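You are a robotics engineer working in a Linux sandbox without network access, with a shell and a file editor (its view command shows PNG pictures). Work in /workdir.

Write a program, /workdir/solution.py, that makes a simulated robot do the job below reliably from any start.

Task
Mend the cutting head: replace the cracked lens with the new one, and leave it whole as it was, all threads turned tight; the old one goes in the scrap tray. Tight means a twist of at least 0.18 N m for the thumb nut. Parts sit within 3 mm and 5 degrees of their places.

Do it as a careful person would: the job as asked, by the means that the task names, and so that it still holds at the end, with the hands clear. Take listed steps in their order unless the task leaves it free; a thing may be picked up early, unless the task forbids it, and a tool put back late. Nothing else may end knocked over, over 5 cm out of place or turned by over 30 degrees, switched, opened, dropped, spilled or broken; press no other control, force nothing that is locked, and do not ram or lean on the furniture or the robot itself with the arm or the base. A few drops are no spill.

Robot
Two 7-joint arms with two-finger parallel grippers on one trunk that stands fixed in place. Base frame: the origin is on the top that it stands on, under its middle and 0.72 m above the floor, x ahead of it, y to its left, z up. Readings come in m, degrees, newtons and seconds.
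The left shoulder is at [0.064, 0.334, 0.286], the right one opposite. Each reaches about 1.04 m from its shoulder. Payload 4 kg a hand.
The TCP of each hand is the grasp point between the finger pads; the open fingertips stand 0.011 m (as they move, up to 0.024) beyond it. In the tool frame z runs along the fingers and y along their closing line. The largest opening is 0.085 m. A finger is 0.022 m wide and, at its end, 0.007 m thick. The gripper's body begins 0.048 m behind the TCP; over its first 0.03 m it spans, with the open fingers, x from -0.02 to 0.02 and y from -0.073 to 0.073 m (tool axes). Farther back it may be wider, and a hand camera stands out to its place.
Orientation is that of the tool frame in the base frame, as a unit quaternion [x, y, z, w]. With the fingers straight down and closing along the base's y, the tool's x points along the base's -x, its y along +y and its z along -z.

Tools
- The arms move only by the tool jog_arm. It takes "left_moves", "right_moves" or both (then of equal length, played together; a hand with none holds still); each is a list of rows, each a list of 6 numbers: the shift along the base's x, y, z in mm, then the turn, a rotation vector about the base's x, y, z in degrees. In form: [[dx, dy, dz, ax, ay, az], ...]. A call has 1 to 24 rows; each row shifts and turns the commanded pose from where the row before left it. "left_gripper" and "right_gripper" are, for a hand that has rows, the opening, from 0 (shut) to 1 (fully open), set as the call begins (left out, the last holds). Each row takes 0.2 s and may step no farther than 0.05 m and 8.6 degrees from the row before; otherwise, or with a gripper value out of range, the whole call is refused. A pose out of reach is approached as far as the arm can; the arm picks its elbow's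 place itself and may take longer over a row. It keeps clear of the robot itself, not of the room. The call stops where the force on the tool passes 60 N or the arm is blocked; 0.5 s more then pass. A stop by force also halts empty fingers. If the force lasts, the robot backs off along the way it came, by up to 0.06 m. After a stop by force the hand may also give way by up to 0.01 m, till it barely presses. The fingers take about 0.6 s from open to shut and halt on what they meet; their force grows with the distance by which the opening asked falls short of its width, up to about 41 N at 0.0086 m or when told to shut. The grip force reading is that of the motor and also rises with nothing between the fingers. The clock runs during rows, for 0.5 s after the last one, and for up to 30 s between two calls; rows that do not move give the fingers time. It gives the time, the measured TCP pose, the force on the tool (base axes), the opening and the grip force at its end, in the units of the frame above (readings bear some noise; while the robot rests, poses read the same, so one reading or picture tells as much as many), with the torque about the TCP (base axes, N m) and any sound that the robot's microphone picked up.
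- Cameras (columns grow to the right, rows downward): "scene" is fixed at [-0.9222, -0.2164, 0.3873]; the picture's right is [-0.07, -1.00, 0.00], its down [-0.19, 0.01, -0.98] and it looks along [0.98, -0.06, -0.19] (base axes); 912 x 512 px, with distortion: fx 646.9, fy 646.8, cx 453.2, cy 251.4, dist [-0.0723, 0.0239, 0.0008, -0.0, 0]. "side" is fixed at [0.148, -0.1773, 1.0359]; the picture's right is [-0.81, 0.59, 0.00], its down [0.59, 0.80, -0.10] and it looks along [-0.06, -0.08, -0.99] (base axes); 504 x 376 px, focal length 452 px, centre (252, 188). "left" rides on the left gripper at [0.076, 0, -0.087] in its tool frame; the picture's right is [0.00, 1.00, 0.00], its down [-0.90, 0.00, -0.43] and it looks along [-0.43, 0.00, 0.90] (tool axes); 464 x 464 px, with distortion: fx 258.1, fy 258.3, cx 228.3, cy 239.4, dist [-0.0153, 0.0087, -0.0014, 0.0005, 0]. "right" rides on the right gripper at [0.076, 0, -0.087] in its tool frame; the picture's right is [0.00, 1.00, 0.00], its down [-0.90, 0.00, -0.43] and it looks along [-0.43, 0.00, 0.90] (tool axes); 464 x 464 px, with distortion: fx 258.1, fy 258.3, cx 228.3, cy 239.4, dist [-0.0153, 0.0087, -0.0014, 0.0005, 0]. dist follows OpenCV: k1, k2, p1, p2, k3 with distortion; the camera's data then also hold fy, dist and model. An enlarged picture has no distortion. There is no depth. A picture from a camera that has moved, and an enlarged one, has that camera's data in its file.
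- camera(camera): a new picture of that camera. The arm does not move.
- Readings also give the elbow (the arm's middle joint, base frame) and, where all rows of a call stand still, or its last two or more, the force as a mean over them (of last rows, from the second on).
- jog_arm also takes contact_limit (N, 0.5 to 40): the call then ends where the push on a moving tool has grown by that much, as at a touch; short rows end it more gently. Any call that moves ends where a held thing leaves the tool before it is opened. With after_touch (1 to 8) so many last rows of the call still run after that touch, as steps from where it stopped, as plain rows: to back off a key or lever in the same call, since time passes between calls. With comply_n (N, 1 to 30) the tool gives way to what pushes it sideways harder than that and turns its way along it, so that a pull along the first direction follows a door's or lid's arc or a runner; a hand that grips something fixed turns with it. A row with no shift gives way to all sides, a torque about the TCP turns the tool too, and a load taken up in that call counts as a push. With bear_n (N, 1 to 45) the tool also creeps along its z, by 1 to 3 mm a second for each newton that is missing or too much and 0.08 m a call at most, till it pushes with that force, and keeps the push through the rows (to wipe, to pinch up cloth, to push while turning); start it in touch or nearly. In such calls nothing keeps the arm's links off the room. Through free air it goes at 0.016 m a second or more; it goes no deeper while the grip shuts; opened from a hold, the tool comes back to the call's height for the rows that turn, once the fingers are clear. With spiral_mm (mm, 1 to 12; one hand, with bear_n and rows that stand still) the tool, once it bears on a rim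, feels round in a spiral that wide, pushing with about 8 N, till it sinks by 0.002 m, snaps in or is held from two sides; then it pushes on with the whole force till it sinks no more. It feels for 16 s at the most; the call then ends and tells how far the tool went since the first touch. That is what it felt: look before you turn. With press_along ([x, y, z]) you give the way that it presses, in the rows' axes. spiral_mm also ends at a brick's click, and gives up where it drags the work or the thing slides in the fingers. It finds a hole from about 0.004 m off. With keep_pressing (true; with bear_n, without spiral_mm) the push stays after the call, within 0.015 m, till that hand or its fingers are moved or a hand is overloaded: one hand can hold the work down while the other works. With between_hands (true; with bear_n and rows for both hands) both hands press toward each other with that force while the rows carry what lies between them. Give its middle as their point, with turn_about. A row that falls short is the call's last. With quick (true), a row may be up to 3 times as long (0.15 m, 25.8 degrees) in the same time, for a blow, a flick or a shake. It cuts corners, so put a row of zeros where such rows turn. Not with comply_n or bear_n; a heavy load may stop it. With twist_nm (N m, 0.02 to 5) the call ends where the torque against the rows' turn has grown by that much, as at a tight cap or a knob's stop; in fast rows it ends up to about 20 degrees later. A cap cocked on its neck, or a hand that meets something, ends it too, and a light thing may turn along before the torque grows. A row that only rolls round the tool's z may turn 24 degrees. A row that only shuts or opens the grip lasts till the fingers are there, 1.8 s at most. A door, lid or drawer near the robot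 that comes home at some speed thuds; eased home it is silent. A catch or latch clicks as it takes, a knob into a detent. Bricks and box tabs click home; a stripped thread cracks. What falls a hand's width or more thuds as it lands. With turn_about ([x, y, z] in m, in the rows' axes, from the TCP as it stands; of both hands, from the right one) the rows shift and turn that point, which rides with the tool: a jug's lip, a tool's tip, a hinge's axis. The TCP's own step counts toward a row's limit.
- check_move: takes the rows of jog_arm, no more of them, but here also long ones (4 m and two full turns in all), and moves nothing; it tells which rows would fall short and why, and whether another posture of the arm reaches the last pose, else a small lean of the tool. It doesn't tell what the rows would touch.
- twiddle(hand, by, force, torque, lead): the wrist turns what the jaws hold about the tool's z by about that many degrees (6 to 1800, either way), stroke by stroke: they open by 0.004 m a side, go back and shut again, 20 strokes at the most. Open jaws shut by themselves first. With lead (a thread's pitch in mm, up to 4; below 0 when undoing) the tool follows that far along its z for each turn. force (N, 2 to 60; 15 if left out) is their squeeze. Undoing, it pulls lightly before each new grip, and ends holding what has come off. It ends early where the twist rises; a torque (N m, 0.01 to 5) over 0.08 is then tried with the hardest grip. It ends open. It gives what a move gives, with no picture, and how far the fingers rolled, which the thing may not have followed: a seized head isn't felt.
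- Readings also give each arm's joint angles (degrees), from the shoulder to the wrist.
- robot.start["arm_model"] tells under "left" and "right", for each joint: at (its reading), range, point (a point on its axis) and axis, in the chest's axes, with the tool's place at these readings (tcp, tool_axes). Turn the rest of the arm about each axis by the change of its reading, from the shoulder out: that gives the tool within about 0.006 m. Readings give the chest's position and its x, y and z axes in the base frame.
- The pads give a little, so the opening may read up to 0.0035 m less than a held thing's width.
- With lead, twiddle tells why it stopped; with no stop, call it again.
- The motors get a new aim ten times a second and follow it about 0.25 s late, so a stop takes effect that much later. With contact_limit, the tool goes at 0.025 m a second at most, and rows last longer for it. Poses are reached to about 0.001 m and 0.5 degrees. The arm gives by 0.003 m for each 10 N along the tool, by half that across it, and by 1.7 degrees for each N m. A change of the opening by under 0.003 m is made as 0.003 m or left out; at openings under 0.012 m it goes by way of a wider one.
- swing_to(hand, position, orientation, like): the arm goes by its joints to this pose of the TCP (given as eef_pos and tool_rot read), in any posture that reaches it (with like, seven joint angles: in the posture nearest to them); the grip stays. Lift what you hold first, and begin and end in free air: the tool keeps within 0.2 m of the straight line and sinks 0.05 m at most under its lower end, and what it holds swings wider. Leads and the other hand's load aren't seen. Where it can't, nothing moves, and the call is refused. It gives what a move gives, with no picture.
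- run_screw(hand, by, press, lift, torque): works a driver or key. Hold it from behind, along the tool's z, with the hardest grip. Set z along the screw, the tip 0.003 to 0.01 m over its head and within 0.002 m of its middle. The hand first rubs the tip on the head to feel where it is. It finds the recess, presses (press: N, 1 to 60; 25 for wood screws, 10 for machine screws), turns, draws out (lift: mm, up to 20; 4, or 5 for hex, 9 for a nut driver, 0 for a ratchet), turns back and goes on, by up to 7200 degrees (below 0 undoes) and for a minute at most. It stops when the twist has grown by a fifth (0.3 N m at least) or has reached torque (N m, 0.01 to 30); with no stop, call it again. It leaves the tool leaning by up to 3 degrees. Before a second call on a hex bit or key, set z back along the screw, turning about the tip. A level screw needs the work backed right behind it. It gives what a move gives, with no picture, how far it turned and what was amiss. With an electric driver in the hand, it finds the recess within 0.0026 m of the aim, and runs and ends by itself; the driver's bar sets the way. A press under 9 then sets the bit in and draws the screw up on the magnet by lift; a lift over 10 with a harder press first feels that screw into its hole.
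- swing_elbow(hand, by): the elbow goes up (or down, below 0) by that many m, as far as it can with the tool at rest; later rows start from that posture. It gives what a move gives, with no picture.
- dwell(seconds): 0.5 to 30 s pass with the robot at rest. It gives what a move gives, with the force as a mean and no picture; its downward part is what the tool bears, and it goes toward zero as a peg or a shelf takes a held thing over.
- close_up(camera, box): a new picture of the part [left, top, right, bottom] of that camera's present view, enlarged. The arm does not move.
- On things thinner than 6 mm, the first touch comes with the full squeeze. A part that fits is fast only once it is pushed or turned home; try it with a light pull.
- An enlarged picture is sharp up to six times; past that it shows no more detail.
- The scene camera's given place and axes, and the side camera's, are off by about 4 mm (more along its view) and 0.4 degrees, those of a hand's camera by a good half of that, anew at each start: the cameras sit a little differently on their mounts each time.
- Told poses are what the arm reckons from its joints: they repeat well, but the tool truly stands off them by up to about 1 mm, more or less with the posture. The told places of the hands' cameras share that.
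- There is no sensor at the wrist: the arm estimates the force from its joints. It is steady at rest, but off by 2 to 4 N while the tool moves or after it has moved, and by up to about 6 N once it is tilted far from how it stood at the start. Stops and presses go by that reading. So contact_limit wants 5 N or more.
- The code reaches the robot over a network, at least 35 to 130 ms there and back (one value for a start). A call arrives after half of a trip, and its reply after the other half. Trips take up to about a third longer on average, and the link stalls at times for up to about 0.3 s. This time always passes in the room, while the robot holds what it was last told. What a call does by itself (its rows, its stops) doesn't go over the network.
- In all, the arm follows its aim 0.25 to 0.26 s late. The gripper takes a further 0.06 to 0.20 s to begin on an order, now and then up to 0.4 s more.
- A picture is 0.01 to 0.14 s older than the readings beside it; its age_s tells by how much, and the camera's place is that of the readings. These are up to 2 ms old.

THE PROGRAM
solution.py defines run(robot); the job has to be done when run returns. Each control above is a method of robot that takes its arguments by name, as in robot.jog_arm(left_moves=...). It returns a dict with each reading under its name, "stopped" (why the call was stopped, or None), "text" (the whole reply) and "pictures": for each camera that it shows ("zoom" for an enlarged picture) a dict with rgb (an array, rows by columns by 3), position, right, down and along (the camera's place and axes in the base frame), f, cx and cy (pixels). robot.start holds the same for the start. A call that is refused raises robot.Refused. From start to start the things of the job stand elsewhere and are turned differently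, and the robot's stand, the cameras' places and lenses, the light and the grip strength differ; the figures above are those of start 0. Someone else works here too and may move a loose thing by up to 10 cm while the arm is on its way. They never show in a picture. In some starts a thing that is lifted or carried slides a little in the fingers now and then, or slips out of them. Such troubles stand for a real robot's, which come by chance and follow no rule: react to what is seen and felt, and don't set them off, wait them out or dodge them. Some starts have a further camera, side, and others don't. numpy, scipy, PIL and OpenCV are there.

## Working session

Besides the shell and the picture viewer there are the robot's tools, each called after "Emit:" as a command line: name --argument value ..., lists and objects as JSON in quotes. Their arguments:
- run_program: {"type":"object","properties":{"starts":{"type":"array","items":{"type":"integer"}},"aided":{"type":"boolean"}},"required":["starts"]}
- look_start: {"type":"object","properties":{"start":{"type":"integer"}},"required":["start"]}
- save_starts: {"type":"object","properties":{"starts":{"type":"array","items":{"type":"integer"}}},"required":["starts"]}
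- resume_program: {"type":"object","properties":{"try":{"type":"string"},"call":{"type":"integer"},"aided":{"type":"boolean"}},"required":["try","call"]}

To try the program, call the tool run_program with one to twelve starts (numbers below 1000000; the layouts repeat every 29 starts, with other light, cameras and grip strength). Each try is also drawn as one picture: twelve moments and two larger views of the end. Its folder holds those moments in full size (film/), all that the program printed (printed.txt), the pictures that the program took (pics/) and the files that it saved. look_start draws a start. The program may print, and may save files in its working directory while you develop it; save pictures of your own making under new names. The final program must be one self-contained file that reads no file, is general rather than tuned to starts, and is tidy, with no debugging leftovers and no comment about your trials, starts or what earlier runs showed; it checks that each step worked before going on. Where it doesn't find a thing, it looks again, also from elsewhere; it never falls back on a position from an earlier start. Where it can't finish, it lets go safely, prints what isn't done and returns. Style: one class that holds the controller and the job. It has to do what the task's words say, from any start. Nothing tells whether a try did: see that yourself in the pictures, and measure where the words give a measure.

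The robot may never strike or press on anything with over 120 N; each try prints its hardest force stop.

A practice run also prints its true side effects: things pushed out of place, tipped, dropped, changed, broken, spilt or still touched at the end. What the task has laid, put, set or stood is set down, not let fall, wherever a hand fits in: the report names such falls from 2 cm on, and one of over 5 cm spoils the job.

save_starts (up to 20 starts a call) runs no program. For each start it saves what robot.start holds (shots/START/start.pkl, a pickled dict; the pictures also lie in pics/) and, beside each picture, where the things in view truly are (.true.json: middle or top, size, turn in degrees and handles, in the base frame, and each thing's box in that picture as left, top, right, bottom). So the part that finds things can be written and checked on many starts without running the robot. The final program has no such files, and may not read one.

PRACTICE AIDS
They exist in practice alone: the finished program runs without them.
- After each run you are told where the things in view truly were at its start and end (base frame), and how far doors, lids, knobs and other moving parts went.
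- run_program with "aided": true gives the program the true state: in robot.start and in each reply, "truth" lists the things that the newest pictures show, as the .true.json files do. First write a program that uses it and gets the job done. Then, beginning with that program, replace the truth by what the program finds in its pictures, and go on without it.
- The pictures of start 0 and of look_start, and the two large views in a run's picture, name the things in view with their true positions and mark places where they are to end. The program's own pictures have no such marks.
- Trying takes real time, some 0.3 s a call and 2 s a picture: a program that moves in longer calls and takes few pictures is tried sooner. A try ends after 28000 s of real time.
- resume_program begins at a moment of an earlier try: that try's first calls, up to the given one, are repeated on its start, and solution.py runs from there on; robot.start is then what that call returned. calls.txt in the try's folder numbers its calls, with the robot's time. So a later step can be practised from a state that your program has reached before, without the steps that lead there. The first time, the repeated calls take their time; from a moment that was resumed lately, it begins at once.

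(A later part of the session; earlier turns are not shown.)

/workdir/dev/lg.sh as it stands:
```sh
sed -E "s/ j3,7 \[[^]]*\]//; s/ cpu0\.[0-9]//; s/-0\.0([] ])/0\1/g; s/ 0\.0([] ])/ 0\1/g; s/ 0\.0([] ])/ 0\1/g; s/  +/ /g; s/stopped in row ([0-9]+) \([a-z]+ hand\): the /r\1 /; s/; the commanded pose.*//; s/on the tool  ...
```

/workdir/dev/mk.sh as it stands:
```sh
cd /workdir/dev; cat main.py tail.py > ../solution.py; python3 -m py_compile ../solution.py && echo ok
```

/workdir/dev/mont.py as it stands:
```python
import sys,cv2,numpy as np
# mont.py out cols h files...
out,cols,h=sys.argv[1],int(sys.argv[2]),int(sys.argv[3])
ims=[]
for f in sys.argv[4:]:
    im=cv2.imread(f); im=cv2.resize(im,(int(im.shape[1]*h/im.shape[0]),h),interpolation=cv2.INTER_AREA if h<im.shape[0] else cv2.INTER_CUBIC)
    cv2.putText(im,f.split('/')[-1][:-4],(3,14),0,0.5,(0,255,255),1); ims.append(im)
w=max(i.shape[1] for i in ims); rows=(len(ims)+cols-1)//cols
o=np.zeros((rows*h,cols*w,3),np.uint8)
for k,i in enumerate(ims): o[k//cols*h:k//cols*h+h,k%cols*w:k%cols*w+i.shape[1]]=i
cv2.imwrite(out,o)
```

Emit:
run_program --starts '[1001,1002,1003,1004,1005,1006,1007,1008,1009,1010,1011,1012]'

```text
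start 1001: the program ran to its end; ended at 963 s after 755 calls; force stops 0; side effects: none; picture: runs/032_start1001/film.png
truly, at the start (base frame, m): new lens middle [0.1, -0.173, 0.006], turned 6.0 degrees; spacer plate middle [0.177, -0.276, 0.053], turned -45.0 degrees; window cell middle [0.177, -0.276, 0.064], turned -45.0 degrees; nozzle block middle [0.177, -0.276, 0.086], turned -45.0 degrees; thumb nut middle [0.153, -0.252, 0.101], turned -45.0 degrees; thumb nut middle [0.201, -0.3, 0.101], turned -45.0 degrees; cracked lens middle [0.177, -0.276, 0.042], turned -45.0 degrees; scrap top [0.351, -0.405, 0.004], turned -57.0 degrees; leaflet middle [0.385, -0.045, 0.133], turned -52.0 degrees; scrap tray middle [0.351, -0.405, 0.015], turned -57.0 degrees
truly, at the end (base frame, m): new lens middle [0.177, -0.276, 0.042], turned 135.0 degrees; spacer plate middle [0.177, -0.276, 0.053], turned -45.0 degrees; window cell middle [0.177, -0.276, 0.064], turned -45.0 degrees; nozzle block middle [0.177, -0.276, 0.086], turned -45.0 degrees; thumb nut middle [0.153, -0.252, 0.101], turned -92.0 degrees; thumb nut middle [0.201, -0.3, 0.101], turned -140.0 degrees; cracked lens middle [0.351, -0.405, 0.01], turned -88.0 degrees; scrap top [0.351, -0.405, 0.004], turned -57.0 degrees; leaflet middle [0.385, -0.045, 0.133], turned -52.0 degrees
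The first thumb nut is turned down with 0.23 N m.
The second thumb nut is turned down with 0.25 N m.
The cutting head is mended.

start 1002: the program ran to its end; ended at 932 s after 774 calls; force stops 0; side effects: none; picture: runs/032_start1002/film.png
truly, at the start (base frame, m): new lens middle [0.305, -0.254, 0.006], turned 173.0 degrees; spacer plate middle [0.177, -0.276, 0.053], turned -45.0 degrees; window cell middle [0.177, -0.276, 0.064], turned -45.0 degrees; nozzle block middle [0.177, -0.276, 0.086], turned -45.0 degrees; thumb nut middle [0.153, -0.252, 0.101], turned -45.0 degrees; thumb nut middle [0.201, -0.3, 0.101], turned -45.0 degrees; cracked lens middle [0.177, -0.276, 0.042], turned -45.0 degrees; scrap top [0.337, -0.44, 0.004], turned -18.0 degrees; leaflet middle [0.479, -0.104, 0.133], turned -45.0 degrees; scrap tray middle [0.337, -0.44, 0.015], turned -18.0 degrees
truly, at the end (base frame, m): new lens middle [0.176, -0.276, 0.042], turned 135.0 degrees; spacer plate middle [0.177, -0.276, 0.053], turned -45.0 degrees; window cell middle [0.177, -0.276, 0.064], turned -45.0 degrees; nozzle block middle [0.177, -0.276, 0.086], turned -45.0 degrees; thumb nut middle [0.153, -0.252, 0.101], turned -87.0 degrees; thumb nut middle [0.201, -0.3, 0.101], turned -163.0 degrees; cracked lens middle [0.328, -0.434, 0.01], turned 132.0 degrees; scrap top [0.337, -0.44, 0.004], turned -18.0 degrees
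The spacer plate has slipped out of the fingers.
The first thumb nut is turned down with 0.23 N m.
The second thumb nut is turned down with 0.23 N m.
The cutting head is mended.

start 1003: the program ran to its end; ended at 708 s after 500 calls; force stops 0; side effects: none; picture: runs/032_start1003/film.png
truly, at the start (base frame, m): new lens middle [0.162, -0.37, 0.006], turned -173.0 degrees; spacer plate middle [0.177, -0.276, 0.053], turned -45.0 degrees; window cell middle [0.177, -0.276, 0.064], turned -45.0 degrees; nozzle block middle [0.177, -0.276, 0.086], turned -45.0 degrees; thumb nut middle [0.153, -0.252, 0.101], turned -45.0 degrees; thumb nut middle [0.201, -0.3, 0.101], turned -45.0 degrees; cracked lens middle [0.177, -0.276, 0.042], turned -45.0 degrees; scrap top [0.269, -0.481, 0.004], turned -57.0 degrees; leaflet middle [0.37, -0.158, 0.133], turned -32.0 degrees; scrap tray middle [0.269, -0.481, 0.015], turned -57.0 degrees
truly, at the end (base frame, m): new lens middle [0.176, -0.276, 0.042], turned 135.0 degrees; spacer plate middle [0.177, -0.276, 0.053], turned -45.0 degrees; window cell middle [0.188, -0.187, 0.006], turned -38.0 degrees; nozzle block middle [0.15, 0.037, 0.017], turned -105.0 degrees; thumb nut middle [0.301, -0.313, 0.018], turned -177.0 degrees; thumb nut middle [0.276, -0.262, 0.018], turned -170.0 degrees; cracked lens middle [0.269, -0.482, 0.01], turned 123.0 degrees; scrap top [0.269, -0.481, 0.004], turned -57.0 degrees; leaflet middle [0.372, -0.155, 0.133], turned -33.0 degrees
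The window cell has slipped out of the fingers.
Stopped: the window cell would not go to the head.
Not done: the window cell is not on the head; the nozzle block is not on the head; the first thumb nut is not on the head; the second thumb nut is not on the head; the first thumb nut is not tight; the second thumb nut is not tight.

start 1004: the program ran to its end; ended at 1133 s after 893 calls; force stops 0; side effects: none; picture: runs/032_start1004/film.png
truly, at the start (base frame, m): new lens middle [0.258, -0.326, 0.006], turned -134.0 degrees; spacer plate middle [0.177, -0.276, 0.053], turned -45.0 degrees; window cell middle [0.177, -0.276, 0.064], turned -45.0 degrees; nozzle block middle [0.177, -0.276, 0.086], turned -45.0 degrees; thumb nut middle [0.153, -0.252, 0.101], turned -45.0 degrees; thumb nut middle [0.201, -0.3, 0.101], turned -45.0 degrees; cracked lens middle [0.177, -0.276, 0.042], turned -45.0 degrees; scrap top [0.352, -0.437, 0.004], turned -19.0 degrees; leaflet middle [0.359, -0.055, 0.133], turned -56.0 degrees; scrap tray middle [0.352, -0.437, 0.015], turned -19.0 degrees
truly, at the end (base frame, m): new lens middle [0.177, -0.275, 0.042], turned -45.0 degrees; spacer plate middle [0.176, -0.276, 0.053], turned -45.0 degrees; window cell middle [0.177, -0.276, 0.064], turned -45.0 degrees; nozzle block middle [0.177, -0.276, 0.086], turned 135.0 degrees; thumb nut middle [0.153, -0.252, 0.101], turned 47.0 degrees; thumb nut middle [0.201, -0.3, 0.101], turned -8.0 degrees; cracked lens middle [0.353, -0.434, 0.01], turned 132.0 degrees; scrap top [0.352, -0.437, 0.004], turned -19.0 degrees; leaflet middle [0.359, -0.055, 0.133], turned -56.0 degrees
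The nozzle block has slipped out of the fingers.
The window cell has slipped out of the fingers.
The spacer plate has slipped out of the fingers.
The first thumb nut is turned down with 0.25 N m.
The second thumb nut is turned down with 0.24 N m.
The cutting head is mended.

start 1005: the program ran to its end; ended at 906 s after 736 calls; force stops 0; side effects: none; picture: runs/032_start1005/film.png
truly, at the start (base frame, m): new lens middle [0.236, -0.2, 0.006], turned -46.0 degrees; spacer plate middle [0.177, -0.276, 0.053], turned -45.0 degrees; window cell middle [0.177, -0.276, 0.064], turned -45.0 degrees; nozzle block middle [0.177, -0.276, 0.086], turned -45.0 degrees; thumb nut middle [0.153, -0.252, 0.101], turned -45.0 degrees; thumb nut middle [0.201, -0.3, 0.101], turned -45.0 degrees; cracked lens middle [0.177, -0.276, 0.042], turned -45.0 degrees; scrap top [0.305, -0.47, 0.004], turned -56.0 degrees; leaflet middle [0.304, -0.004, 0.133], turned -61.0 degrees; scrap tray middle [0.305, -0.47, 0.015], turned -56.0 degrees
truly, at the end (base frame, m): new lens middle [0.177, -0.276, 0.042], turned -45.0 degrees; spacer plate middle [0.177, -0.276, 0.053], turned -45.0 degrees; window cell middle [0.177, -0.276, 0.064], turned -45.0 degrees; nozzle block middle [0.177, -0.276, 0.086], turned -45.0 degrees; thumb nut middle [0.153, -0.252, 0.101], turned -116.0 degrees; thumb nut middle [0.201, -0.3, 0.101], turned -83.0 degrees; cracked lens middle [0.304, -0.471, 0.01], turned 124.0 degrees; scrap top [0.305, -0.47, 0.004], turned -56.0 degrees; leaflet middle [0.304, -0.004, 0.133], turned -61.0 degrees
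The first thumb nut is turned down with 0.25 N m.
The second thumb nut is turned down with 0.24 N m.
The cutting head is mended.

start 1006: the program ran to its end; ended at 845 s after 559 calls; force stops 0; side effects: none; picture: runs/032_start1006/film.png
truly, at the start (base frame, m): new lens middle [0.172, 0.205, 0.006], turned -77.0 degrees; spacer plate middle [0.22, 0.32, 0.053], turned 90.0 degrees; window cell middle [0.22, 0.32, 0.064], turned 90.0 degrees; nozzle block middle [0.22, 0.32, 0.086], turned 90.0 degrees; thumb nut middle [0.22, 0.286, 0.101], turned 90.0 degrees; thumb nut middle [0.22, 0.354, 0.101], turned 90.0 degrees; cracked lens middle [0.22, 0.32, 0.042], turned 90.0 degrees; scrap top [0.332, 0.526, 0.004], turned 84.0 degrees; scrap tray middle [0.332, 0.526, 0.015], turned 84.0 degrees; red lead middle [0.32, -0.168, 0.003]; purple lead middle [0.24, -0.168, 0.003]
truly, at the end (base frame, m): new lens middle [0.221, 0.32, 0.042], turned -90.0 degrees; spacer plate middle [0.22, 0.321, 0.053], turned 90.0 degrees; window cell middle [0.22, 0.32, 0.064], turned 90.0 degrees; nozzle block middle [0.22, 0.32, 0.086], turned 90.0 degrees; thumb nut middle [0.22, 0.286, 0.101], turned 109.0 degrees; thumb nut middle [0.22, 0.354, 0.101], turned 106.0 degrees; cracked lens middle [0.335, 0.526, 0.01], turned 84.0 degrees; scrap top [0.332, 0.526, 0.004], turned 84.0 degrees; leaflet middle [-0.145, 0.421, 0.133], turned 78.0 degrees; red plug middle [0.341, -0.276, 0.006], turned 180.0 degrees; red plug middle [0.299, -0.276, 0.006], turned 180.0 degrees; purple plug middle [0.261, -0.279, 0.006], turned 180.0 degrees; red lead middle [0.32, -0.168, 0.003]; purple plug middle [0.219, -0.279, 0.006], turned 180.0 degrees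; purple lead middle [0.24, -0.168, 0.003]; blue plug middle [0.181, -0.278, 0.007], turned 180.0 degrees
The first thumb nut is turned down with 0.25 N m.
The second thumb nut is turned down with 0.25 N m.
The cutting head is mended.

start 1007: the program ran to its end; ended at 902 s after 749 calls; force stops 0; side effects: none; picture: runs/032_start1007/film.png
truly, at the start (base frame, m): new lens middle [0.127, -0.109, 0.006], turned 36.0 degrees; spacer plate middle [0.177, -0.276, 0.053], turned -45.0 degrees; window cell middle [0.177, -0.276, 0.064], turned -45.0 degrees; nozzle block middle [0.177, -0.276, 0.086], turned -45.0 degrees; thumb nut middle [0.153, -0.252, 0.101], turned -45.0 degrees; thumb nut middle [0.201, -0.3, 0.101], turned -45.0 degrees; cracked lens middle [0.177, -0.276, 0.042], turned -45.0 degrees; scrap top [0.288, -0.456, 0.004], turned -28.0 degrees; leaflet middle [0.335, 0.039, 0.133], turned -61.0 degrees; scrap tray middle [0.288, -0.456, 0.015], turned -28.0 degrees
truly, at the end (base frame, m): new lens middle [0.177, -0.276, 0.042], turned 135.0 degrees; spacer plate middle [0.177, -0.276, 0.053], turned -45.0 degrees; window cell middle [0.178, -0.276, 0.064], turned -45.0 degrees; nozzle block middle [0.177, -0.276, 0.086], turned -45.0 degrees; thumb nut middle [0.153, -0.252, 0.101], turned -90.0 degrees; thumb nut middle [0.201, -0.3, 0.101], turned -135.0 degrees; cracked lens middle [0.281, -0.449, 0.01], turned 122.0 degrees; scrap top [0.288, -0.456, 0.004], turned -28.0 degrees; leaflet middle [0.335, 0.039, 0.133], turned -61.0 degrees
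The first thumb nut is turned down with 0.23 N m.
The second thumb nut is turned down with 0.24 N m.
The cutting head is mended.

start 1008: the program ran to its end; ended at 999 s after 755 calls; force stops 0; side effects: none; picture: runs/032_start1008/film.png
truly, at the start (base frame, m): new lens middle [0.061, -0.179, 0.006], turned 99.0 degrees; spacer plate middle [0.177, -0.276, 0.053], turned -45.0 degrees; window cell middle [0.177, -0.276, 0.064], turned -45.0 degrees; nozzle block middle [0.177, -0.276, 0.086], turned -45.0 degrees; thumb nut middle [0.153, -0.252, 0.101], turned -45.0 degrees; thumb nut middle [0.201, -0.3, 0.101], turned -45.0 degrees; cracked lens middle [0.177, -0.276, 0.042], turned -45.0 degrees; scrap top [0.291, -0.432, 0.004], turned -31.0 degrees; leaflet middle [0.47, -0.122, 0.133], turned -60.0 degrees; scrap tray middle [0.291, -0.432, 0.015], turned -31.0 degrees
truly, at the end (base frame, m): new lens middle [0.176, -0.275, 0.042], turned 135.0 degrees; spacer plate middle [0.177, -0.276, 0.053], turned -45.0 degrees; window cell middle [0.177, -0.275, 0.064], turned -45.0 degrees; nozzle block middle [0.178, -0.276, 0.086], turned -45.0 degrees; thumb nut middle [0.153, -0.252, 0.101], turned -88.0 degrees; thumb nut middle [0.201, -0.3, 0.101], turned -135.0 degrees; cracked lens middle [0.278, -0.424, 0.01], turned -61.0 degrees; scrap top [0.291, -0.432, 0.004], turned -31.0 degrees
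The first thumb nut is turned down with 0.23 N m.
The second thumb nut is turned down with 0.25 N m.
The cutting head is mended.

start 1009: the program ran to its end; ended at 962 s after 802 calls; force stops 0; side effects: none; picture: runs/032_start1009/film.png
truly, at the start (base frame, m): new lens middle [0.028, -0.138, 0.006], turned 119.0 degrees; spacer plate middle [0.177, -0.276, 0.053], turned -45.0 degrees; window cell middle [0.177, -0.276, 0.064], turned -45.0 degrees; nozzle block middle [0.177, -0.276, 0.086], turned -45.0 degrees; thumb nut middle [0.153, -0.252, 0.101], turned -45.0 degrees; thumb nut middle [0.201, -0.3, 0.101], turned -45.0 degrees; cracked lens middle [0.177, -0.276, 0.042], turned -45.0 degrees; scrap top [0.251, -0.462, 0.004], turned -21.0 degrees; leaflet middle [0.412, -0.114, 0.133], turned -66.0 degrees; scrap tray middle [0.251, -0.462, 0.015], turned -21.0 degrees
truly, at the end (base frame, m): new lens middle [0.176, -0.276, 0.042], turned 135.0 degrees; spacer plate middle [0.177, -0.276, 0.053], turned -45.0 degrees; window cell middle [0.177, -0.276, 0.064], turned -45.0 degrees; nozzle block middle [0.177, -0.276, 0.086], turned -45.0 degrees; thumb nut middle [0.153, -0.252, 0.101], turned -90.0 degrees; thumb nut middle [0.201, -0.3, 0.101], turned -134.0 degrees; cracked lens middle [0.241, -0.457, 0.01], turned 129.0 degrees; scrap top [0.251, -0.462, 0.004], turned -21.0 degrees
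The first thumb nut is turned down with 0.24 N m.
The second thumb nut is turned down with 0.25 N m.
The cutting head is mended.

start 1010: the program ran to its end; ended at 940 s after 756 calls; force stops 0; side effects: none; picture: runs/032_start1010/film.png
truly, at the start (base frame, m): new lens middle [0.03, -0.104, 0.006], turned 134.0 degrees; spacer plate middle [0.177, -0.276, 0.053], turned -45.0 degrees; window cell middle [0.177, -0.276, 0.064], turned -45.0 degrees; nozzle block middle [0.177, -0.276, 0.086], turned -45.0 degrees; thumb nut middle [0.153, -0.252, 0.101], turned -45.0 degrees; thumb nut middle [0.201, -0.3, 0.101], turned -45.0 degrees; cracked lens middle [0.177, -0.276, 0.042], turned -45.0 degrees; scrap top [0.252, -0.472, 0.004], turned -67.0 degrees; leaflet middle [0.388, -0.096, 0.133], turned -49.0 degrees; scrap tray middle [0.252, -0.472, 0.015], turned -67.0 degrees
truly, at the end (base frame, m): new lens middle [0.176, -0.276, 0.042], turned 135.0 degrees; spacer plate middle [0.177, -0.276, 0.053], turned -45.0 degrees; window cell middle [0.177, -0.276, 0.064], turned -45.0 degrees; nozzle block middle [0.177, -0.276, 0.086], turned -45.0 degrees; thumb nut middle [0.153, -0.252, 0.101], turned -93.0 degrees; thumb nut middle [0.201, -0.3, 0.101], turned -113.0 degrees; cracked lens middle [0.246, -0.463, 0.01], turned 113.0 degrees; scrap top [0.252, -0.472, 0.004], turned -67.0 degrees
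The first thumb nut is turned down with 0.24 N m.
The second thumb nut is turned down with 0.24 N m.
The cutting head is mended.

start 1011: the program ran to its end; ended at 965 s after 777 calls; force stops 0; side effects: none; picture: runs/032_start1011/film.png
truly, at the start (base frame, m): new lens middle [0.236, -0.164, 0.006], turned -167.0 degrees; spacer plate middle [0.177, -0.276, 0.053], turned -45.0 degrees; window cell middle [0.177, -0.276, 0.064], turned -45.0 degrees; nozzle block middle [0.177, -0.276, 0.086], turned -45.0 degrees; thumb nut middle [0.153, -0.252, 0.101], turned -45.0 degrees; thumb nut middle [0.201, -0.3, 0.101], turned -45.0 degrees; cracked lens middle [0.177, -0.276, 0.042], turned -45.0 degrees; scrap top [0.211, -0.453, 0.004], turned -59.0 degrees; leaflet middle [0.429, -0.042, 0.133], turned -31.0 degrees; scrap tray middle [0.211, -0.453, 0.015], turned -59.0 degrees
truly, at the end (base frame, m): new lens middle [0.176, -0.276, 0.042], turned 135.0 degrees; spacer plate middle [0.177, -0.276, 0.053], turned -45.0 degrees; window cell middle [0.177, -0.276, 0.064], turned -45.0 degrees; nozzle block middle [0.177, -0.276, 0.086], turned -45.0 degrees; thumb nut middle [0.153, -0.252, 0.101], turned -116.0 degrees; thumb nut middle [0.201, -0.3, 0.101], turned -142.0 degrees; cracked lens middle [0.207, -0.44, 0.01], turned -89.0 degrees; scrap top [0.211, -0.453, 0.004], turned -59.0 degrees; leaflet middle [0.429, -0.042, 0.133], turned -31.0 degrees
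The nozzle block has slipped out of the fingers.
The first thumb nut is turned down with 0.26 N m.
The second thumb nut is turned down with 0.24 N m.
The cutting head is mended.

start 1012: the program ran to its end; ended at 1050 s after 828 calls; force stops 0; side effects: none; picture: runs/032_start1012/film.png
truly, at the start (base frame, m): new lens middle [0.15, -0.128, 0.006], turned -54.0 degrees; spacer plate middle [0.177, -0.276, 0.053], turned -45.0 degrees; window cell middle [0.177, -0.276, 0.064], turned -45.0 degrees; nozzle block middle [0.177, -0.276, 0.086], turned -45.0 degrees; thumb nut middle [0.153, -0.252, 0.101], turned -45.0 degrees; thumb nut middle [0.201, -0.3, 0.101], turned -45.0 degrees; cracked lens middle [0.177, -0.276, 0.042], turned -45.0 degrees; scrap top [0.212, -0.446, 0.004], turned -54.0 degrees; leaflet middle [0.3, 0.003, 0.133], turned -38.0 degrees; scrap tray middle [0.212, -0.446, 0.015], turned -54.0 degrees
truly, at the end (base frame, m): new lens middle [0.177, -0.276, 0.042], turned -45.0 degrees; spacer plate middle [0.177, -0.275, 0.053], turned -45.0 degrees; window cell middle [0.177, -0.276, 0.064], turned -45.0 degrees; nozzle block middle [0.177, -0.276, 0.086], turned -45.0 degrees; thumb nut middle [0.153, -0.252, 0.101], turned 77.0 degrees; thumb nut middle [0.201, -0.3, 0.101], turned -137.0 degrees; cracked lens middle [0.206, -0.435, 0.01], turned -84.0 degrees; scrap top [0.212, -0.446, 0.004], turned -54.0 degrees; leaflet middle [0.3, 0.003, 0.133], turned -38.0 degrees
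The first thumb nut has slipped out of the fingers.
The first thumb nut is turned down with 0.23 N m.
The second thumb nut is turned down with 0.24 N m.
The cutting head is mended.
```

View /workdir/runs/032_start1003/film.png

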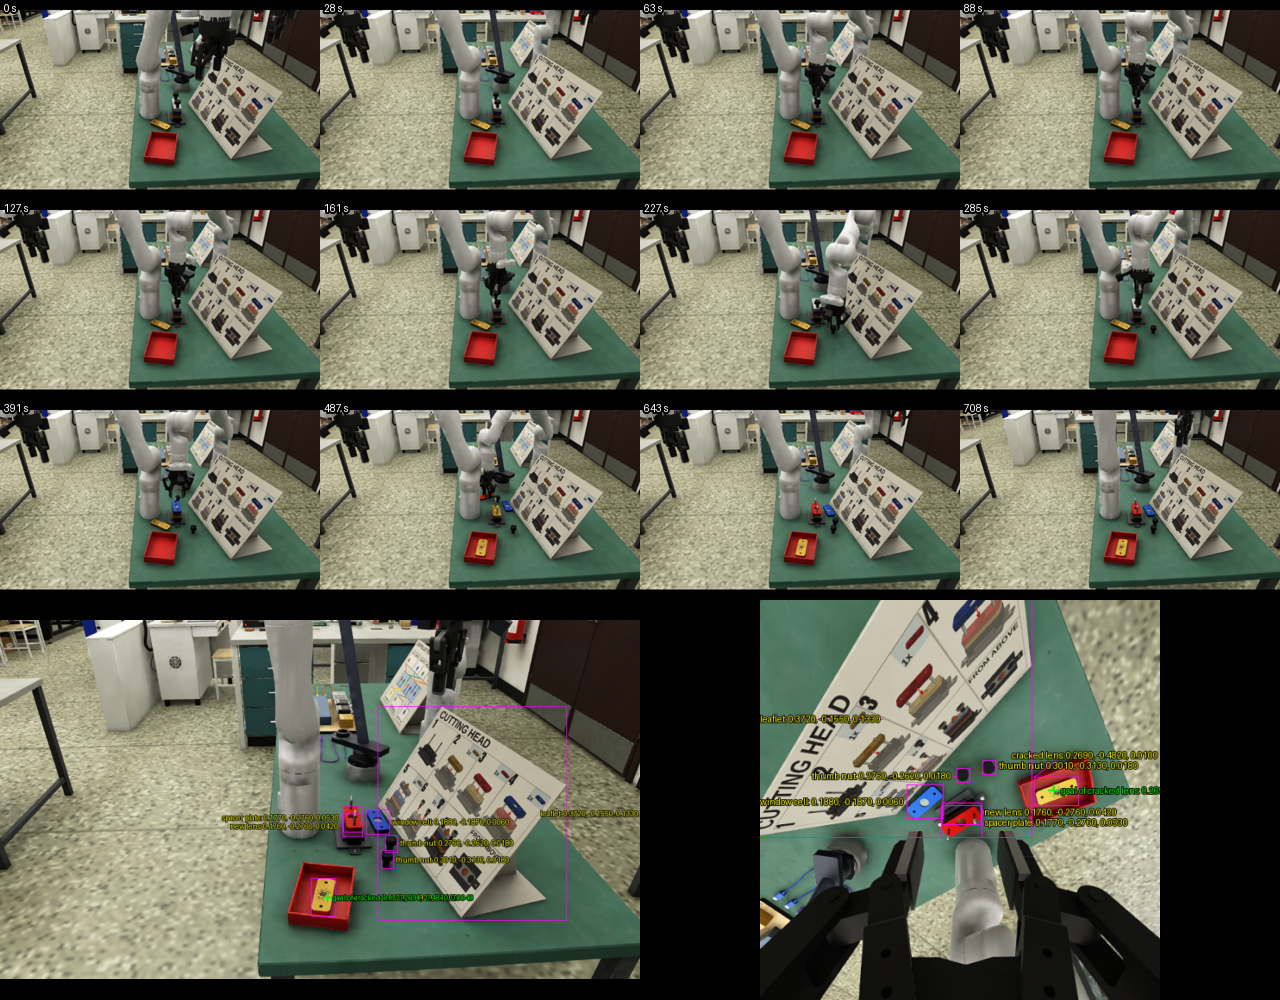

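```bash
cd /workdir; ls runs/032_start1003; ls runs/032_start1003/pics | grep png | tail -70 | tr '\n' ' '; echo; tail -150 runs/032_start1003/calls.txt | awk '{printf "%s:%s:%s ", $1,$2,$4}'; cat dev/pic.py; cat dev/res.py
```

```text
calls.txt
film
film.png
pics
printed.txt
solution.py
000_left.png 000_right.png 000_scene.png 000_side.png 005_left.png 006_right.png 007_zoom.png 008_zoom.png 010_zoom.png 012_left.png 013_right.png 016_left.png 017_right.png 025_left.png 026_zoom.png 029_left.png 030_zoom.png 034_left.png 035_zoom.png 235_zoom.png 326_zoom.png 343_zoom.png 353_zoom.png 354_left.png 355_zoom.png 370_zoom.png 383_zoom.png 390_zoom.png 391_zoom.png 395_zoom.png 405_zoom.png 414_zoom.png 417_zoom.png 425_zoom.png 433_zoom.png 436_left.png 437_zoom.png 440_zoom.png 454_zoom.png 466_left.png 467_zoom.png 470_left.png 471_zoom.png 474_left.png 475_zoom.png 478_left.png 479_zoom.png 483_left.png 484_zoom.png 487_left.png 488_zoom.png 491_left.png 492_zoom.png 495_left.png 498_left.png 502_left.png 505_left.png 509_left.png 513_left.png 517_left.png 520_left.png 523_left.png 527_left.png 537_right.png 538_zoom.png 541_right.png 542_zoom.png 545_right.png 546_zoom.png 
351:451.6:check_move 352:455.6:jog_arm 353:455.7:close_up 354:456.8:jog_arm 355:457.5:jog_arm 356:460.3:jog_arm 357:461.8:jog_arm 358:463.9:jog_arm 359:464.0:check_move 360:464.1:check_move 361:467.4:jog_arm 362:467.5:close_up 363:468.3:jog_arm 364:469.0:jog_arm 365:469.8:jog_arm 366:470.8:jog_arm 367:472.7:jog_arm 368:476.2:jog_arm 369:477.2:jog_arm 370:479.8:jog_arm 371:479.9:close_up 372:480.0:check_move 373:483.4:jog_arm 374:483.5:close_up 375:484.3:jog_arm 376:487.2:jog_arm 377:488.9:jog_arm 378:490.9:jog_arm 379:491.0:check_move 380:495.3:jog_arm 381:495.4:close_up 382:496.2:jog_arm 383:497.0:jog_arm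 384:497.7:jog_arm 385:499.7:jog_arm 386:502.5:jog_arm 387:503.4:jog_arm 388:505.6:jog_arm 389:505.6:close_up 390:506.3:check_move 391:508.1:jog_arm 392:508.1:camera 393:508.6:close_up 394:509.8:check_move 395:512.4:jog_arm 396:512.5:close_up 397:513.3:jog_arm 398:514.0:jog_arm 399:514.8:jog_arm 400:517.9:jog_arm 401:518.9:jog_arm 402:520.9:jog_arm 403:521.3:check_move 404:526.2:jog_arm 405:527.0:jog_arm 406:530.0:jog_arm 407:531.1:jog_arm 408:533.3:jog_arm 409:533.4:close_up 410:535.1:jog_arm 411:535.2:check_move 412:539.4:jog_arm 413:542.4:jog_arm 414:546.1:jog_arm 415:549.5:jog_arm 416:550.6:jog_arm 417:550.8:check_move 418:556.1:jog_arm 419:557.3:jog_arm 420:557.3:camera 421:557.8:close_up 422:558.9:check_move 423:559.9:jog_arm 424:560.0:camera 425:560.5:close_up 426:561.6:check_move 427:564.2:jog_arm 428:564.3:camera 429:564.8:close_up 430:566.0:check_move 431:568.9:jog_arm 432:569.0:camera 433:569.5:close_up 434:570.6:check_move 435:575.0:jog_arm 436:575.1:camera 437:576.5:close_up 438:577.7:check_move 439:580.2:jog_arm 440:580.3:camera 441:581.8:close_up 442:583.0:check_move 443:585.6:jog_arm 444:585.7:camera 445:587.2:close_up 446:588.4:check_move 447:592.7:jog_arm 448:592.8:camera 449:597.2:check_move 450:599.9:jog_arm 451:599.9:camera 452:604.2:check_move 453:608.1:jog_arm 454:608.2:camera 455:612.5:check_move 456:615.1:jog_arm 457:615.1:camera 458:619.3:check_move 459:623.8:jog_arm 460:625.3:swing_elbow 461:625.4:camera 462:630.4:swing_elbow 463:630.5:check_move 464:635.2:jog_arm 465:635.3:camera 466:639.5:check_move 467:642.8:jog_arm 468:642.9:camera 469:647.2:check_move 470:651.1:jog_arm 471:651.2:camera 472:655.6:check_move 473:658.2:jog_arm 474:658.3:camera 475:662.8:check_move 476:667.9:jog_arm 477:668.8:swing_elbow 478:668.9:camera 479:674.0:swing_elbow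 480:674.1:check_move 481:678.0:jog_arm 482:683.2:swing_to 483:687.6:swing_to 484:688.8:jog_arm 485:688.9:check_move 486:689.7:jog_arm 487:689.7:camera 488:691.3:close_up 489:692.6:check_move 490:695.2:jog_arm 491:695.3:camera 492:696.9:close_up 493:698.1:check_move 494:702.0:jog_arm 495:702.1:camera 496:703.7:close_up 497:705.0:jog_arm 498:705.8:jog_arm 499:705.9:check_move 500:708.2:jog_arm import sys,glob,subprocess
run=sys.argv[1]; fs=sorted(glob.glob('/workdir/runs/%s/pics/*.png'%run),key=lambda f:int(f.split('/')[-1].split('_')[0])); fs=[f for f in fs if '/000_' not in f]
sel=[fs[int(k)-1] if int(k)>0 else fs[int(k)] for k in sys.argv[2:]]
print(len(fs),[f.split('/')[-1] for f in sel])
subprocess.run(['python3','/workdir/dev/mont.py','/tmp/m.png',str(min(3,len(sel))),'400']+sel)
"""python3 res.py RUN CALL: builds a solution.py that carries on from that call, its state rebuilt from the log"""
from s2 import *
import zlib,base64
run,call=sys.argv[1],int(sys.argv[2])
r,m,fs=setup(run); log=open('../runs/%s/log.txt'%run).read(); log=log[:re.search(r'^#%d .*'%call,log,re.M).end()]
U=np.array([1e3,1e3,1e3,1,1,1]); V=lambda s:M.frame(*np.array(s.split(),float)/U)
g=re.findall(r'measure_head \[(.*?)\] cam',log); m.head.pose=V(g[-1])
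for th in m.parts+[m.tray]:
    g=[x for x in re.findall(r'locate p\d+ %s \[(.*?)\] q([\d.]+)'%th.name,log) if float(x[1])>.45]
    if g: m.note(th,V(g[-1][0]))
    elif th.place=='head': th.pose=m.head.pose@th.seat
    if th.is_nut: th.tight=th.place=='head'
lost=re.findall(r'> approach (.*?) ->',log)[-1]; h,st=re.findall(r'\ds (\w) \S+ \[(.*?)\]',log)[-1]
th=[p for p in m.parts if p.name==lost][0]; th.place=None; th.pose=V(st)@M.frame(z=-.0265)
m.hand='left' if h=='l' else 'right'
st=dict(things=[(t.place,t.pose.tolist(),t.tight) for t in m.parts+[m.tray,m.head]],
  plain=dict(hand=m.hand,fitter=m.fitter,head_measured_by=m.fitter,folded={M.OTHER[m.hand]:float(np.clip(-M.SIDE[M.OTHER[m.hand]]*m.bearing(M.OTHER[m.hand],m.head.pose[:3,3]),-25,40))},rest={k:[18,0,0,75,0,105,-8] for k in M.SIDE}),
  maps={k:getattr(m,k).astype(np.float32).tobytes() for k in('relief','bench','crest')},
  dicts={k:{a:b.tolist() for a,b in getattr(m,k).items()} for k in('balance','camera_error')},building='approach new lens' in log, only=sys.argv[3:] and lost)
src=open('main.py').read()+open('tail.py').read()+'''
import pickle,zlib,base64
_S=pickle.loads(zlib.decompress(base64.b64decode(%r)))
def _survey(s):
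    for t,(pl,po,ti) in zip(s.parts+[s.tray,s.head],_S['things']): t.place,t.pose,t.tight=pl,np.array(po),ti
    s.__dict__.update(_S['plain'])
    for k,v in _S['maps'].items(): setattr(s,k,np.frombuffer(v,np.float32).reshape(CELLS).copy())
    for k,v in _S['dicts'].items(): setattr(s,k,{a:np.float32(b) for a,b in v.items()})
    s.robot.start['pictures']={h:s.robot._r.camera(camera=h)['pictures'][h] for h in SIDE}; s.robot.p=2; s.release()
HeadMender.survey=_survey; HeadMender.choose_hand=lambda s:None
_b=HeadMender.bring
HeadMender.bring=lambda s,p,pl:None if (_S['building'] and pl=='bench') or (_S['only'] and (p.name!=_S['only'] or (not _S['building'] and pl=='head'))) else _b(s,p,pl)
'''%base64.b64encode(zlib.compress(pickle.dumps(st)))
open('../solution.py','w').write(src); print([(t.name,t.place) for t in m.parts])
```

```bash
cd /workdir; p=runs/032_start1003/pics; python3 dev/mont.py /tmp/m.png 3 440 $p/343_zoom.png $p/354_left.png $p/436_left.png $p/440_zoom.png $p/466_left.png $p/470_left.png; sh dev/mk.sh
```

```text
ok
```

View /tmp/m.png

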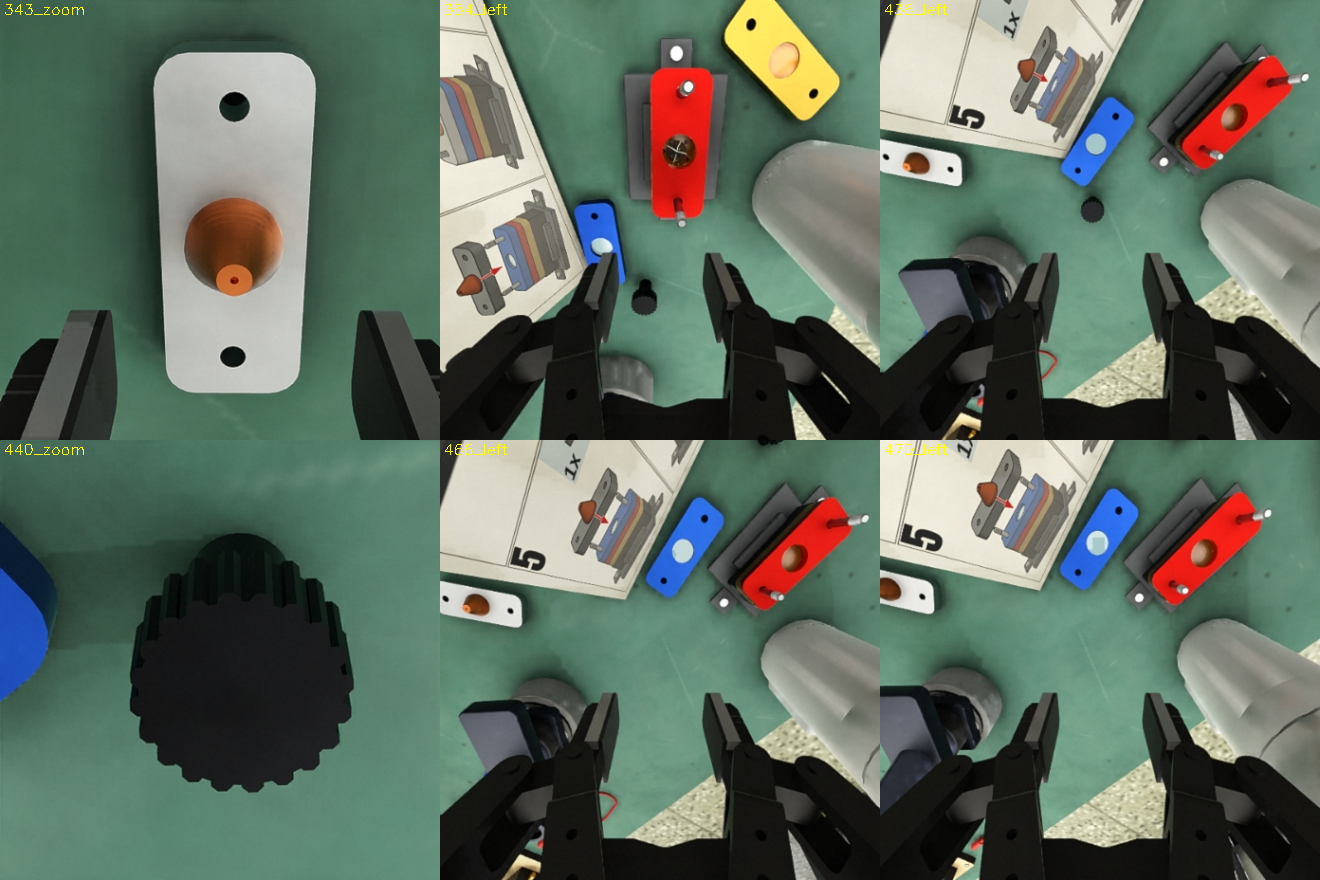

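Emit:
run_program --starts '[1003]' --aided true

```text
start 1003: the program ran to its end; ended at 1003 s after 806 calls; force stops 0; side effects: none; picture: runs/033_start1003/film.png
truly, at the start (base frame, m): new lens middle [0.162, -0.37, 0.006], turned -173.0 degrees; spacer plate middle [0.177, -0.276, 0.053], turned -45.0 degrees; window cell middle [0.177, -0.276, 0.064], turned -45.0 degrees; nozzle block middle [0.177, -0.276, 0.086], turned -45.0 degrees; thumb nut middle [0.153, -0.252, 0.101], turned -45.0 degrees; thumb nut middle [0.201, -0.3, 0.101], turned -45.0 degrees; cracked lens middle [0.177, -0.276, 0.042], turned -45.0 degrees; scrap top [0.269, -0.481, 0.004], turned -57.0 degrees; leaflet middle [0.37, -0.158, 0.133], turned -32.0 degrees; scrap tray middle [0.269, -0.481, 0.015], turned -57.0 degrees
truly, at the end (base frame, m): new lens middle [0.177, -0.276, 0.042], turned 135.0 degrees; spacer plate middle [0.177, -0.276, 0.053], turned -45.0 degrees; window cell middle [0.177, -0.276, 0.064], turned -45.0 degrees; nozzle block middle [0.177, -0.276, 0.086], turned -45.0 degrees; thumb nut middle [0.153, -0.252, 0.101], turned -66.0 degrees; thumb nut middle [0.201, -0.3, 0.101], turned -98.0 degrees; cracked lens middle [0.269, -0.482, 0.01], turned 123.0 degrees; scrap top [0.269, -0.481, 0.004], turned -57.0 degrees
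The cutting head is mended.
```

```bash
cd /workdir; cp dev/main.py solution.py; sh dev/lg.sh runs/033_start1003/log.txt | grep "> \|STOP\|Stopped\|slipped" | cut -c1-150 | sed -n 8,60p; cat dev/t7.py | head -40; cat dev/mc.py; grep -n "def load" -A12 dev/vis.py
```

```text
 > fit p13 nozzle block [173.9 -277.0 72.7 135.1 0 0] q0.71 d[7.8 1.2 2.7 -0.2 0 0] TRUE [177 -276] z70 yaw-45 tilt0
 > fit p13 nozzle block [173.9 -277.0 72.7 135.1 0 0] q0.71 d[-2.2 1.2 2.7 -0.2 0 0] TRUE [177 -276] z70 yaw-45 tilt0
 > fit p15 nozzle block [174.1 -274.5 72.8 135.0 0 0] q0.65 d[4.4 -0.8 2.8 -0.2 0 0] TRUE [177 -276] z70 yaw-45 tilt0
 > fit p15 nozzle block [181.4 -281.8 72.6 135.0 0 0] q0.44 d[-1.0 -0.7 2.6 -0.2 0 0] TRUE [177 -276] z70 yaw-45 tilt0
 > fit p15 nozzle block [174.1 -274.5 72.8 135.0 0 0] q0.65 d[-0.6 -0.8 2.8 -0.2 0 0] TRUE [177 -276] z70 yaw-45 tilt0
 > measure_head [175.9 -275.9 0 135.0 0 0] cam [-0.9 2.1 -2.8]
 > approach first thumb nut -> bench via bench grasp [0.0 0 44.8 0 0 0]
 > pick first thumb nut True
 > locate p16 first thumb nut [299.5 -312.9 0 -75.0 0 0] q1.00 TRUE [300 -313] z0 yaw-153 tilt0
 > put first thumb nut bench now bench
 > approach second thumb nut -> bench via bench grasp [0.0 0 44.8 0 0 0]
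 > pick second thumb nut True
 > locate p17 second thumb nut [87.1 -149.1 0 -75.0 0 0] q0.97 TRUE [88 -149] z0 yaw-145 tilt0
 > put second thumb nut bench now bench
 > approach nozzle block -> bench via bench grasp [0.0 0 26.5 0 0 0]
 > pick nozzle block True
#311 388s l lower<set_down [150.3 38.4 26.1 -105.0 -0.2 0.3] F [-0.8 0.7 0.6] T0.27 w35.2 e64 STOP r12 force 
 > locate p18 nozzle block [150.2 38.3 0 -104.7 0 0] q0.94 TRUE [151 38] z0 yaw-105 tilt0
 > put nozzle block bench now bench
 > approach window cell -> bench via bench grasp [0.0 0 26.5 0 0 0]
 > pick window cell True
 > locate p19 window cell [12.2 -150.3 0 -105.0 0 0] q1.00 TRUE [13 -151] z0 yaw-105 tilt0
 > put window cell bench now bench
 > approach spacer plate -> bench via bench grasp [0.0 0 26.5 0 0 0]
 > pick spacer plate True
#343 446s l lower<set_down [349.7 62.8 26.2 -45.0 0.1 -0.4] F [-0.3 -0.8 1.4] T0.18 w35.2 e62 STOP r12 force 
 > locate p20 spacer plate [349.3 62.4 0 -44.9 0 0] q1.00 TRUE [350 63] z0 yaw-45 tilt0
 > put spacer plate bench now bench cpu1.1
 > travel FAILED [172.4 -272.4 139.1 -45.0 -18.0 0]
 > approach cracked lens -> tray via tray grasp [-4.9 0 29.1 0 -18.0 0] cpu1.0
 > pick cracked lens True
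 > locate p21 scrap tray [267.9 -481.1 0 123.1 0 0] q0.75 TRUE [269 -481] z0 yaw-57 tilt0
 > locate p22 scrap tray [268.0 -481.2 0 123.2 0 0] q0.88 TRUE [269 -481] z0 yaw-57 tilt0
 > locate p23 cracked lens [268.4 -481.8 4.0 -56.5 0 0] q1.00 TRUE [269 -482] z4 yaw123 tilt0
 > put cracked lens tray now tray
 > travel FAILED [162.3 -372.4 81.5 7.6 0 0]
 > approach new lens -> head via head grasp [1.7 0 27.6 0 6.0 0]
 > locate p24 new lens [161.4 -370.4 0 7.5 0 0] q1.00 TRUE [162 -370] z0 yaw-173 tilt0
 > pick new lens True
 > fit p25 new lens [175.9 -276.0 110.4 -44.8 0.1 0.1] q0.88 d[-0.2 0.5 -0.1 0 0 0] TRUE [177 -276] z110 yaw135 tilt0
 > measure_grasp [1.9 -0.5 27.7 0 6.0 0]
#385 506s l lower<thread_on [176.8 -277.5 119.6 -45.0 5.9 0.2] F [-1.4 -0.5 -0.7] T0.22 w35.5 e52 STOP r7 force 
 > locate p26 new lens [175.8 -276.6 35.8 -45.0 0 0] q0.99 TRUE [177 -276] z36 yaw135 tilt0
 > put new lens head now head
 > approach spacer plate -> head via head grasp [0.0 0 26.5 0 0 0]
 > locate p27 spacer plate [349.5 62.5 0 -44.9 0 0] q1.00 TRUE [350 63] z0 yaw-45 tilt0
 > locate p28 spacer plate [349.5 62.5 0 -44.9 0 0] q0.00 TRUE [414 138] z0 yaw-45 tilt0
 > pick spacer plate False
 > locate p30 spacer plate [413.1 138.2 0 135.1 0 0] q1.00 TRUE [414 138] z0 yaw-45 tilt0
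 > locate p30 spacer plate [410.7 124.9 18.1 135.1 0 90.0] q0.09 TRUE [414 138] z0 yaw-45 tilt0
 > search spacer plate
 > approach spacer plate -> head via head grasp [0.0 0 26.5 0 0 0]
 > locate p31 spacer plate [413.3 137.7 0 -45.0 0 0] q1.00 TRUE [414 138] z0 yaw-45 tilt0
from s2 import *
from multiprocessing import Pool
S=lambda p:(M.state_of(p)*[1e3,1e3,1e3,1,1,1]).round().astype(int).tolist()
def step(m,part,place):
    for stop in dict.fromkeys((place,'bench')):
        for hand in (m.hand,M.OTHER[m.hand]):
            o=next(m.options(part,hand,stop),None)
            if o:
                g=m.goals(part,hand,o[0],stop)[0]; m.note(part,g); m.hand=hand
                return '%s %s g%s -> %s %s'%(part.name[:6],hand[0],S(o[0])[::4],part.place,S(g@o[0])[:2]+S(g@o[0])[3:5])
    return part.name+' FAIL'
def job(run):
    r,m,fs=setup(run); t0=time.time(); out=[run]
    for p in (*m.nuts,*m.covers[::-1]): out.append(step(m,p,'bench'))
    out.append(step(m,m.old_lens,'tray')); out.append(step(m,m.new_lens,'head'))
    return ' | '.join(out).replace(', ',',').replace(' -> bench','')+' %.0fs'%(time.time()-t0)
if __name__=='__main__':
  with Pool(2) as P:
    for o in P.map(job,[d.split('/')[-1] for d in sorted(glob.glob('../runs/014_*'))]): print(o)
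from t7 import *
import copy
def drop(m,part,rng):
    H=m.head.pose[:2,3]; a=part.pose[:2,3]; T=m.terrain(without=part)
    for _ in range(200):
        p=a+(H-a)*rng.uniform(0,1)+rng.normal(0,.06 if part.is_nut else .03,2)
        tilt=rng.choice([0,180,90,74.5,74.5]) if part.is_nut else rng.choice([0,0,0,90,126.4]) if part.colour=='silver' else rng.choice([0]*9+[90])
        pose=M.frame(*p,0,rng.uniform(0,360))@m.stance(part,tilt)
        if M.look_up(m.solids(without=part),M.carry(pose,part.shell)).max()==0 and M.look_up(T,M.carry(pose,[part.middle])).max()==0 and M.look_up(m.bench,p): return pose,tilt
def job(run):
    rng=np.random.default_rng(int(run.split('start')[1])); r,m,fs=setup(run); out=[]
    for p in (*m.nuts,*m.covers[::-1]): step(m,p,'bench')
    for k in range(60):
        part=m.parts[1+k%6]; keep=part.pose,part.place; pose,tilt=drop(m,part,rng); m.note(part,pose)
        ok=[any(m.can_bring(part,h,'bench') for h in (m.hand,M.OTHER[m.hand]))]
        rel=m.relief.copy(); gone=[]
        if not ok[0]: m.clear_map(part,pose); ok.append(any(m.can_bring(part,h,'bench') for h in M.SIDE))
        while not ok[-1] and len(ok)<6:
            N=[o for o in m.neighbours(part) if m.can_bring(o,m.hand,'bench')]
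            if N:
                gone.append((N[0],N[0].place)); N[0].place=None; ok.append(any(m.can_bring(part,h,'bench') for h in M.SIDE)); continue
            t0=time.time(); P=m.pushes(part,m.hand) or m.pushes(part,M.OTHER[m.hand])
            if not P: break
            a,b=P[0]; m.note(part,M.frame(*(.75*(b-a)[:3,3]))@part.pose); ok.append(any(m.can_bring(part,h,'bench') for h in (m.hand,M.OTHER[m.hand])))
        m.relief=rel
        for o,pl in gone: o.place=pl
        out.append((run,part.name,tilt,ok,pose)); part.pose,part.place=keep
    return out
if __name__=='__main__':
  with Pool(2) as P: R=sum(P.map(job,[d.split('/')[-1] for d in sorted(glob.glob('../runs/022_*'))]),[])
  pickle.dump(R,open('/tmp/mc.pkl','wb'))
  for kind,f in (('nut',lambda r:'nut' in r[1]),('flat',lambda r:'nut' not in r[1] and r[2]==0),('edge',lambda r:'nut' not in r[1] and r[2]>0)):
    x=[r for r in R if f(r)]; print(kind,len(x),'blocked',sum(not r[3][0] for r in x),'hard',sum(not r[3][-1] for r in x))
  for r in R:
    if not r[3][-1]: print(r[0][4:],r[1][:6],r[2],S(r[4])[:4],len(r[3]),end='; ')
5:def load(f):
6-    p=json.load(open(f[:-4]+'.json')); p={k:(np.array(v) if isinstance(v,list) else v) for k,v in p.items()}
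7-    p['rgb']=cv2.imread(f)[:,:,::-1].copy(); return p
8-def frame(at=(0,0,0),yaw=0.,pitch=0.,roll=0.):
9-    T=np.eye(4); T[:3,:3]=Rotation.from_euler('ZYX',[yaw,pitch,roll],degrees=True).as_matrix(); T[:3,3]=at; return T
10-def carry(T,P): return np.asarray(P)@T[:3,:3].T+T[:3,3]
11-def project(pic,P):
12-    d=np.asarray(P)-pic['position']; z=np.maximum(d@pic['along'],1e-3)
13-    x,y=d@pic['right']/z,d@pic['down']/z
14-    k1,k2,p1,p2,k3=pic.get('dist',np.zeros(5)); r=np.minimum(x*x+y*y,2.5)
15-    g=1+r*(k1+r*(k2+r*k3))
16-    x,y=x*g+2*p1*x*y+p2*(r+2*x*x),y*g+p1*(r+2*y*y)+2*p2*x*y
17-    return np.stack([pic['cx']+pic['f']*x,pic['cy']+pic.get('fy',pic['f'])*y],-1)
```

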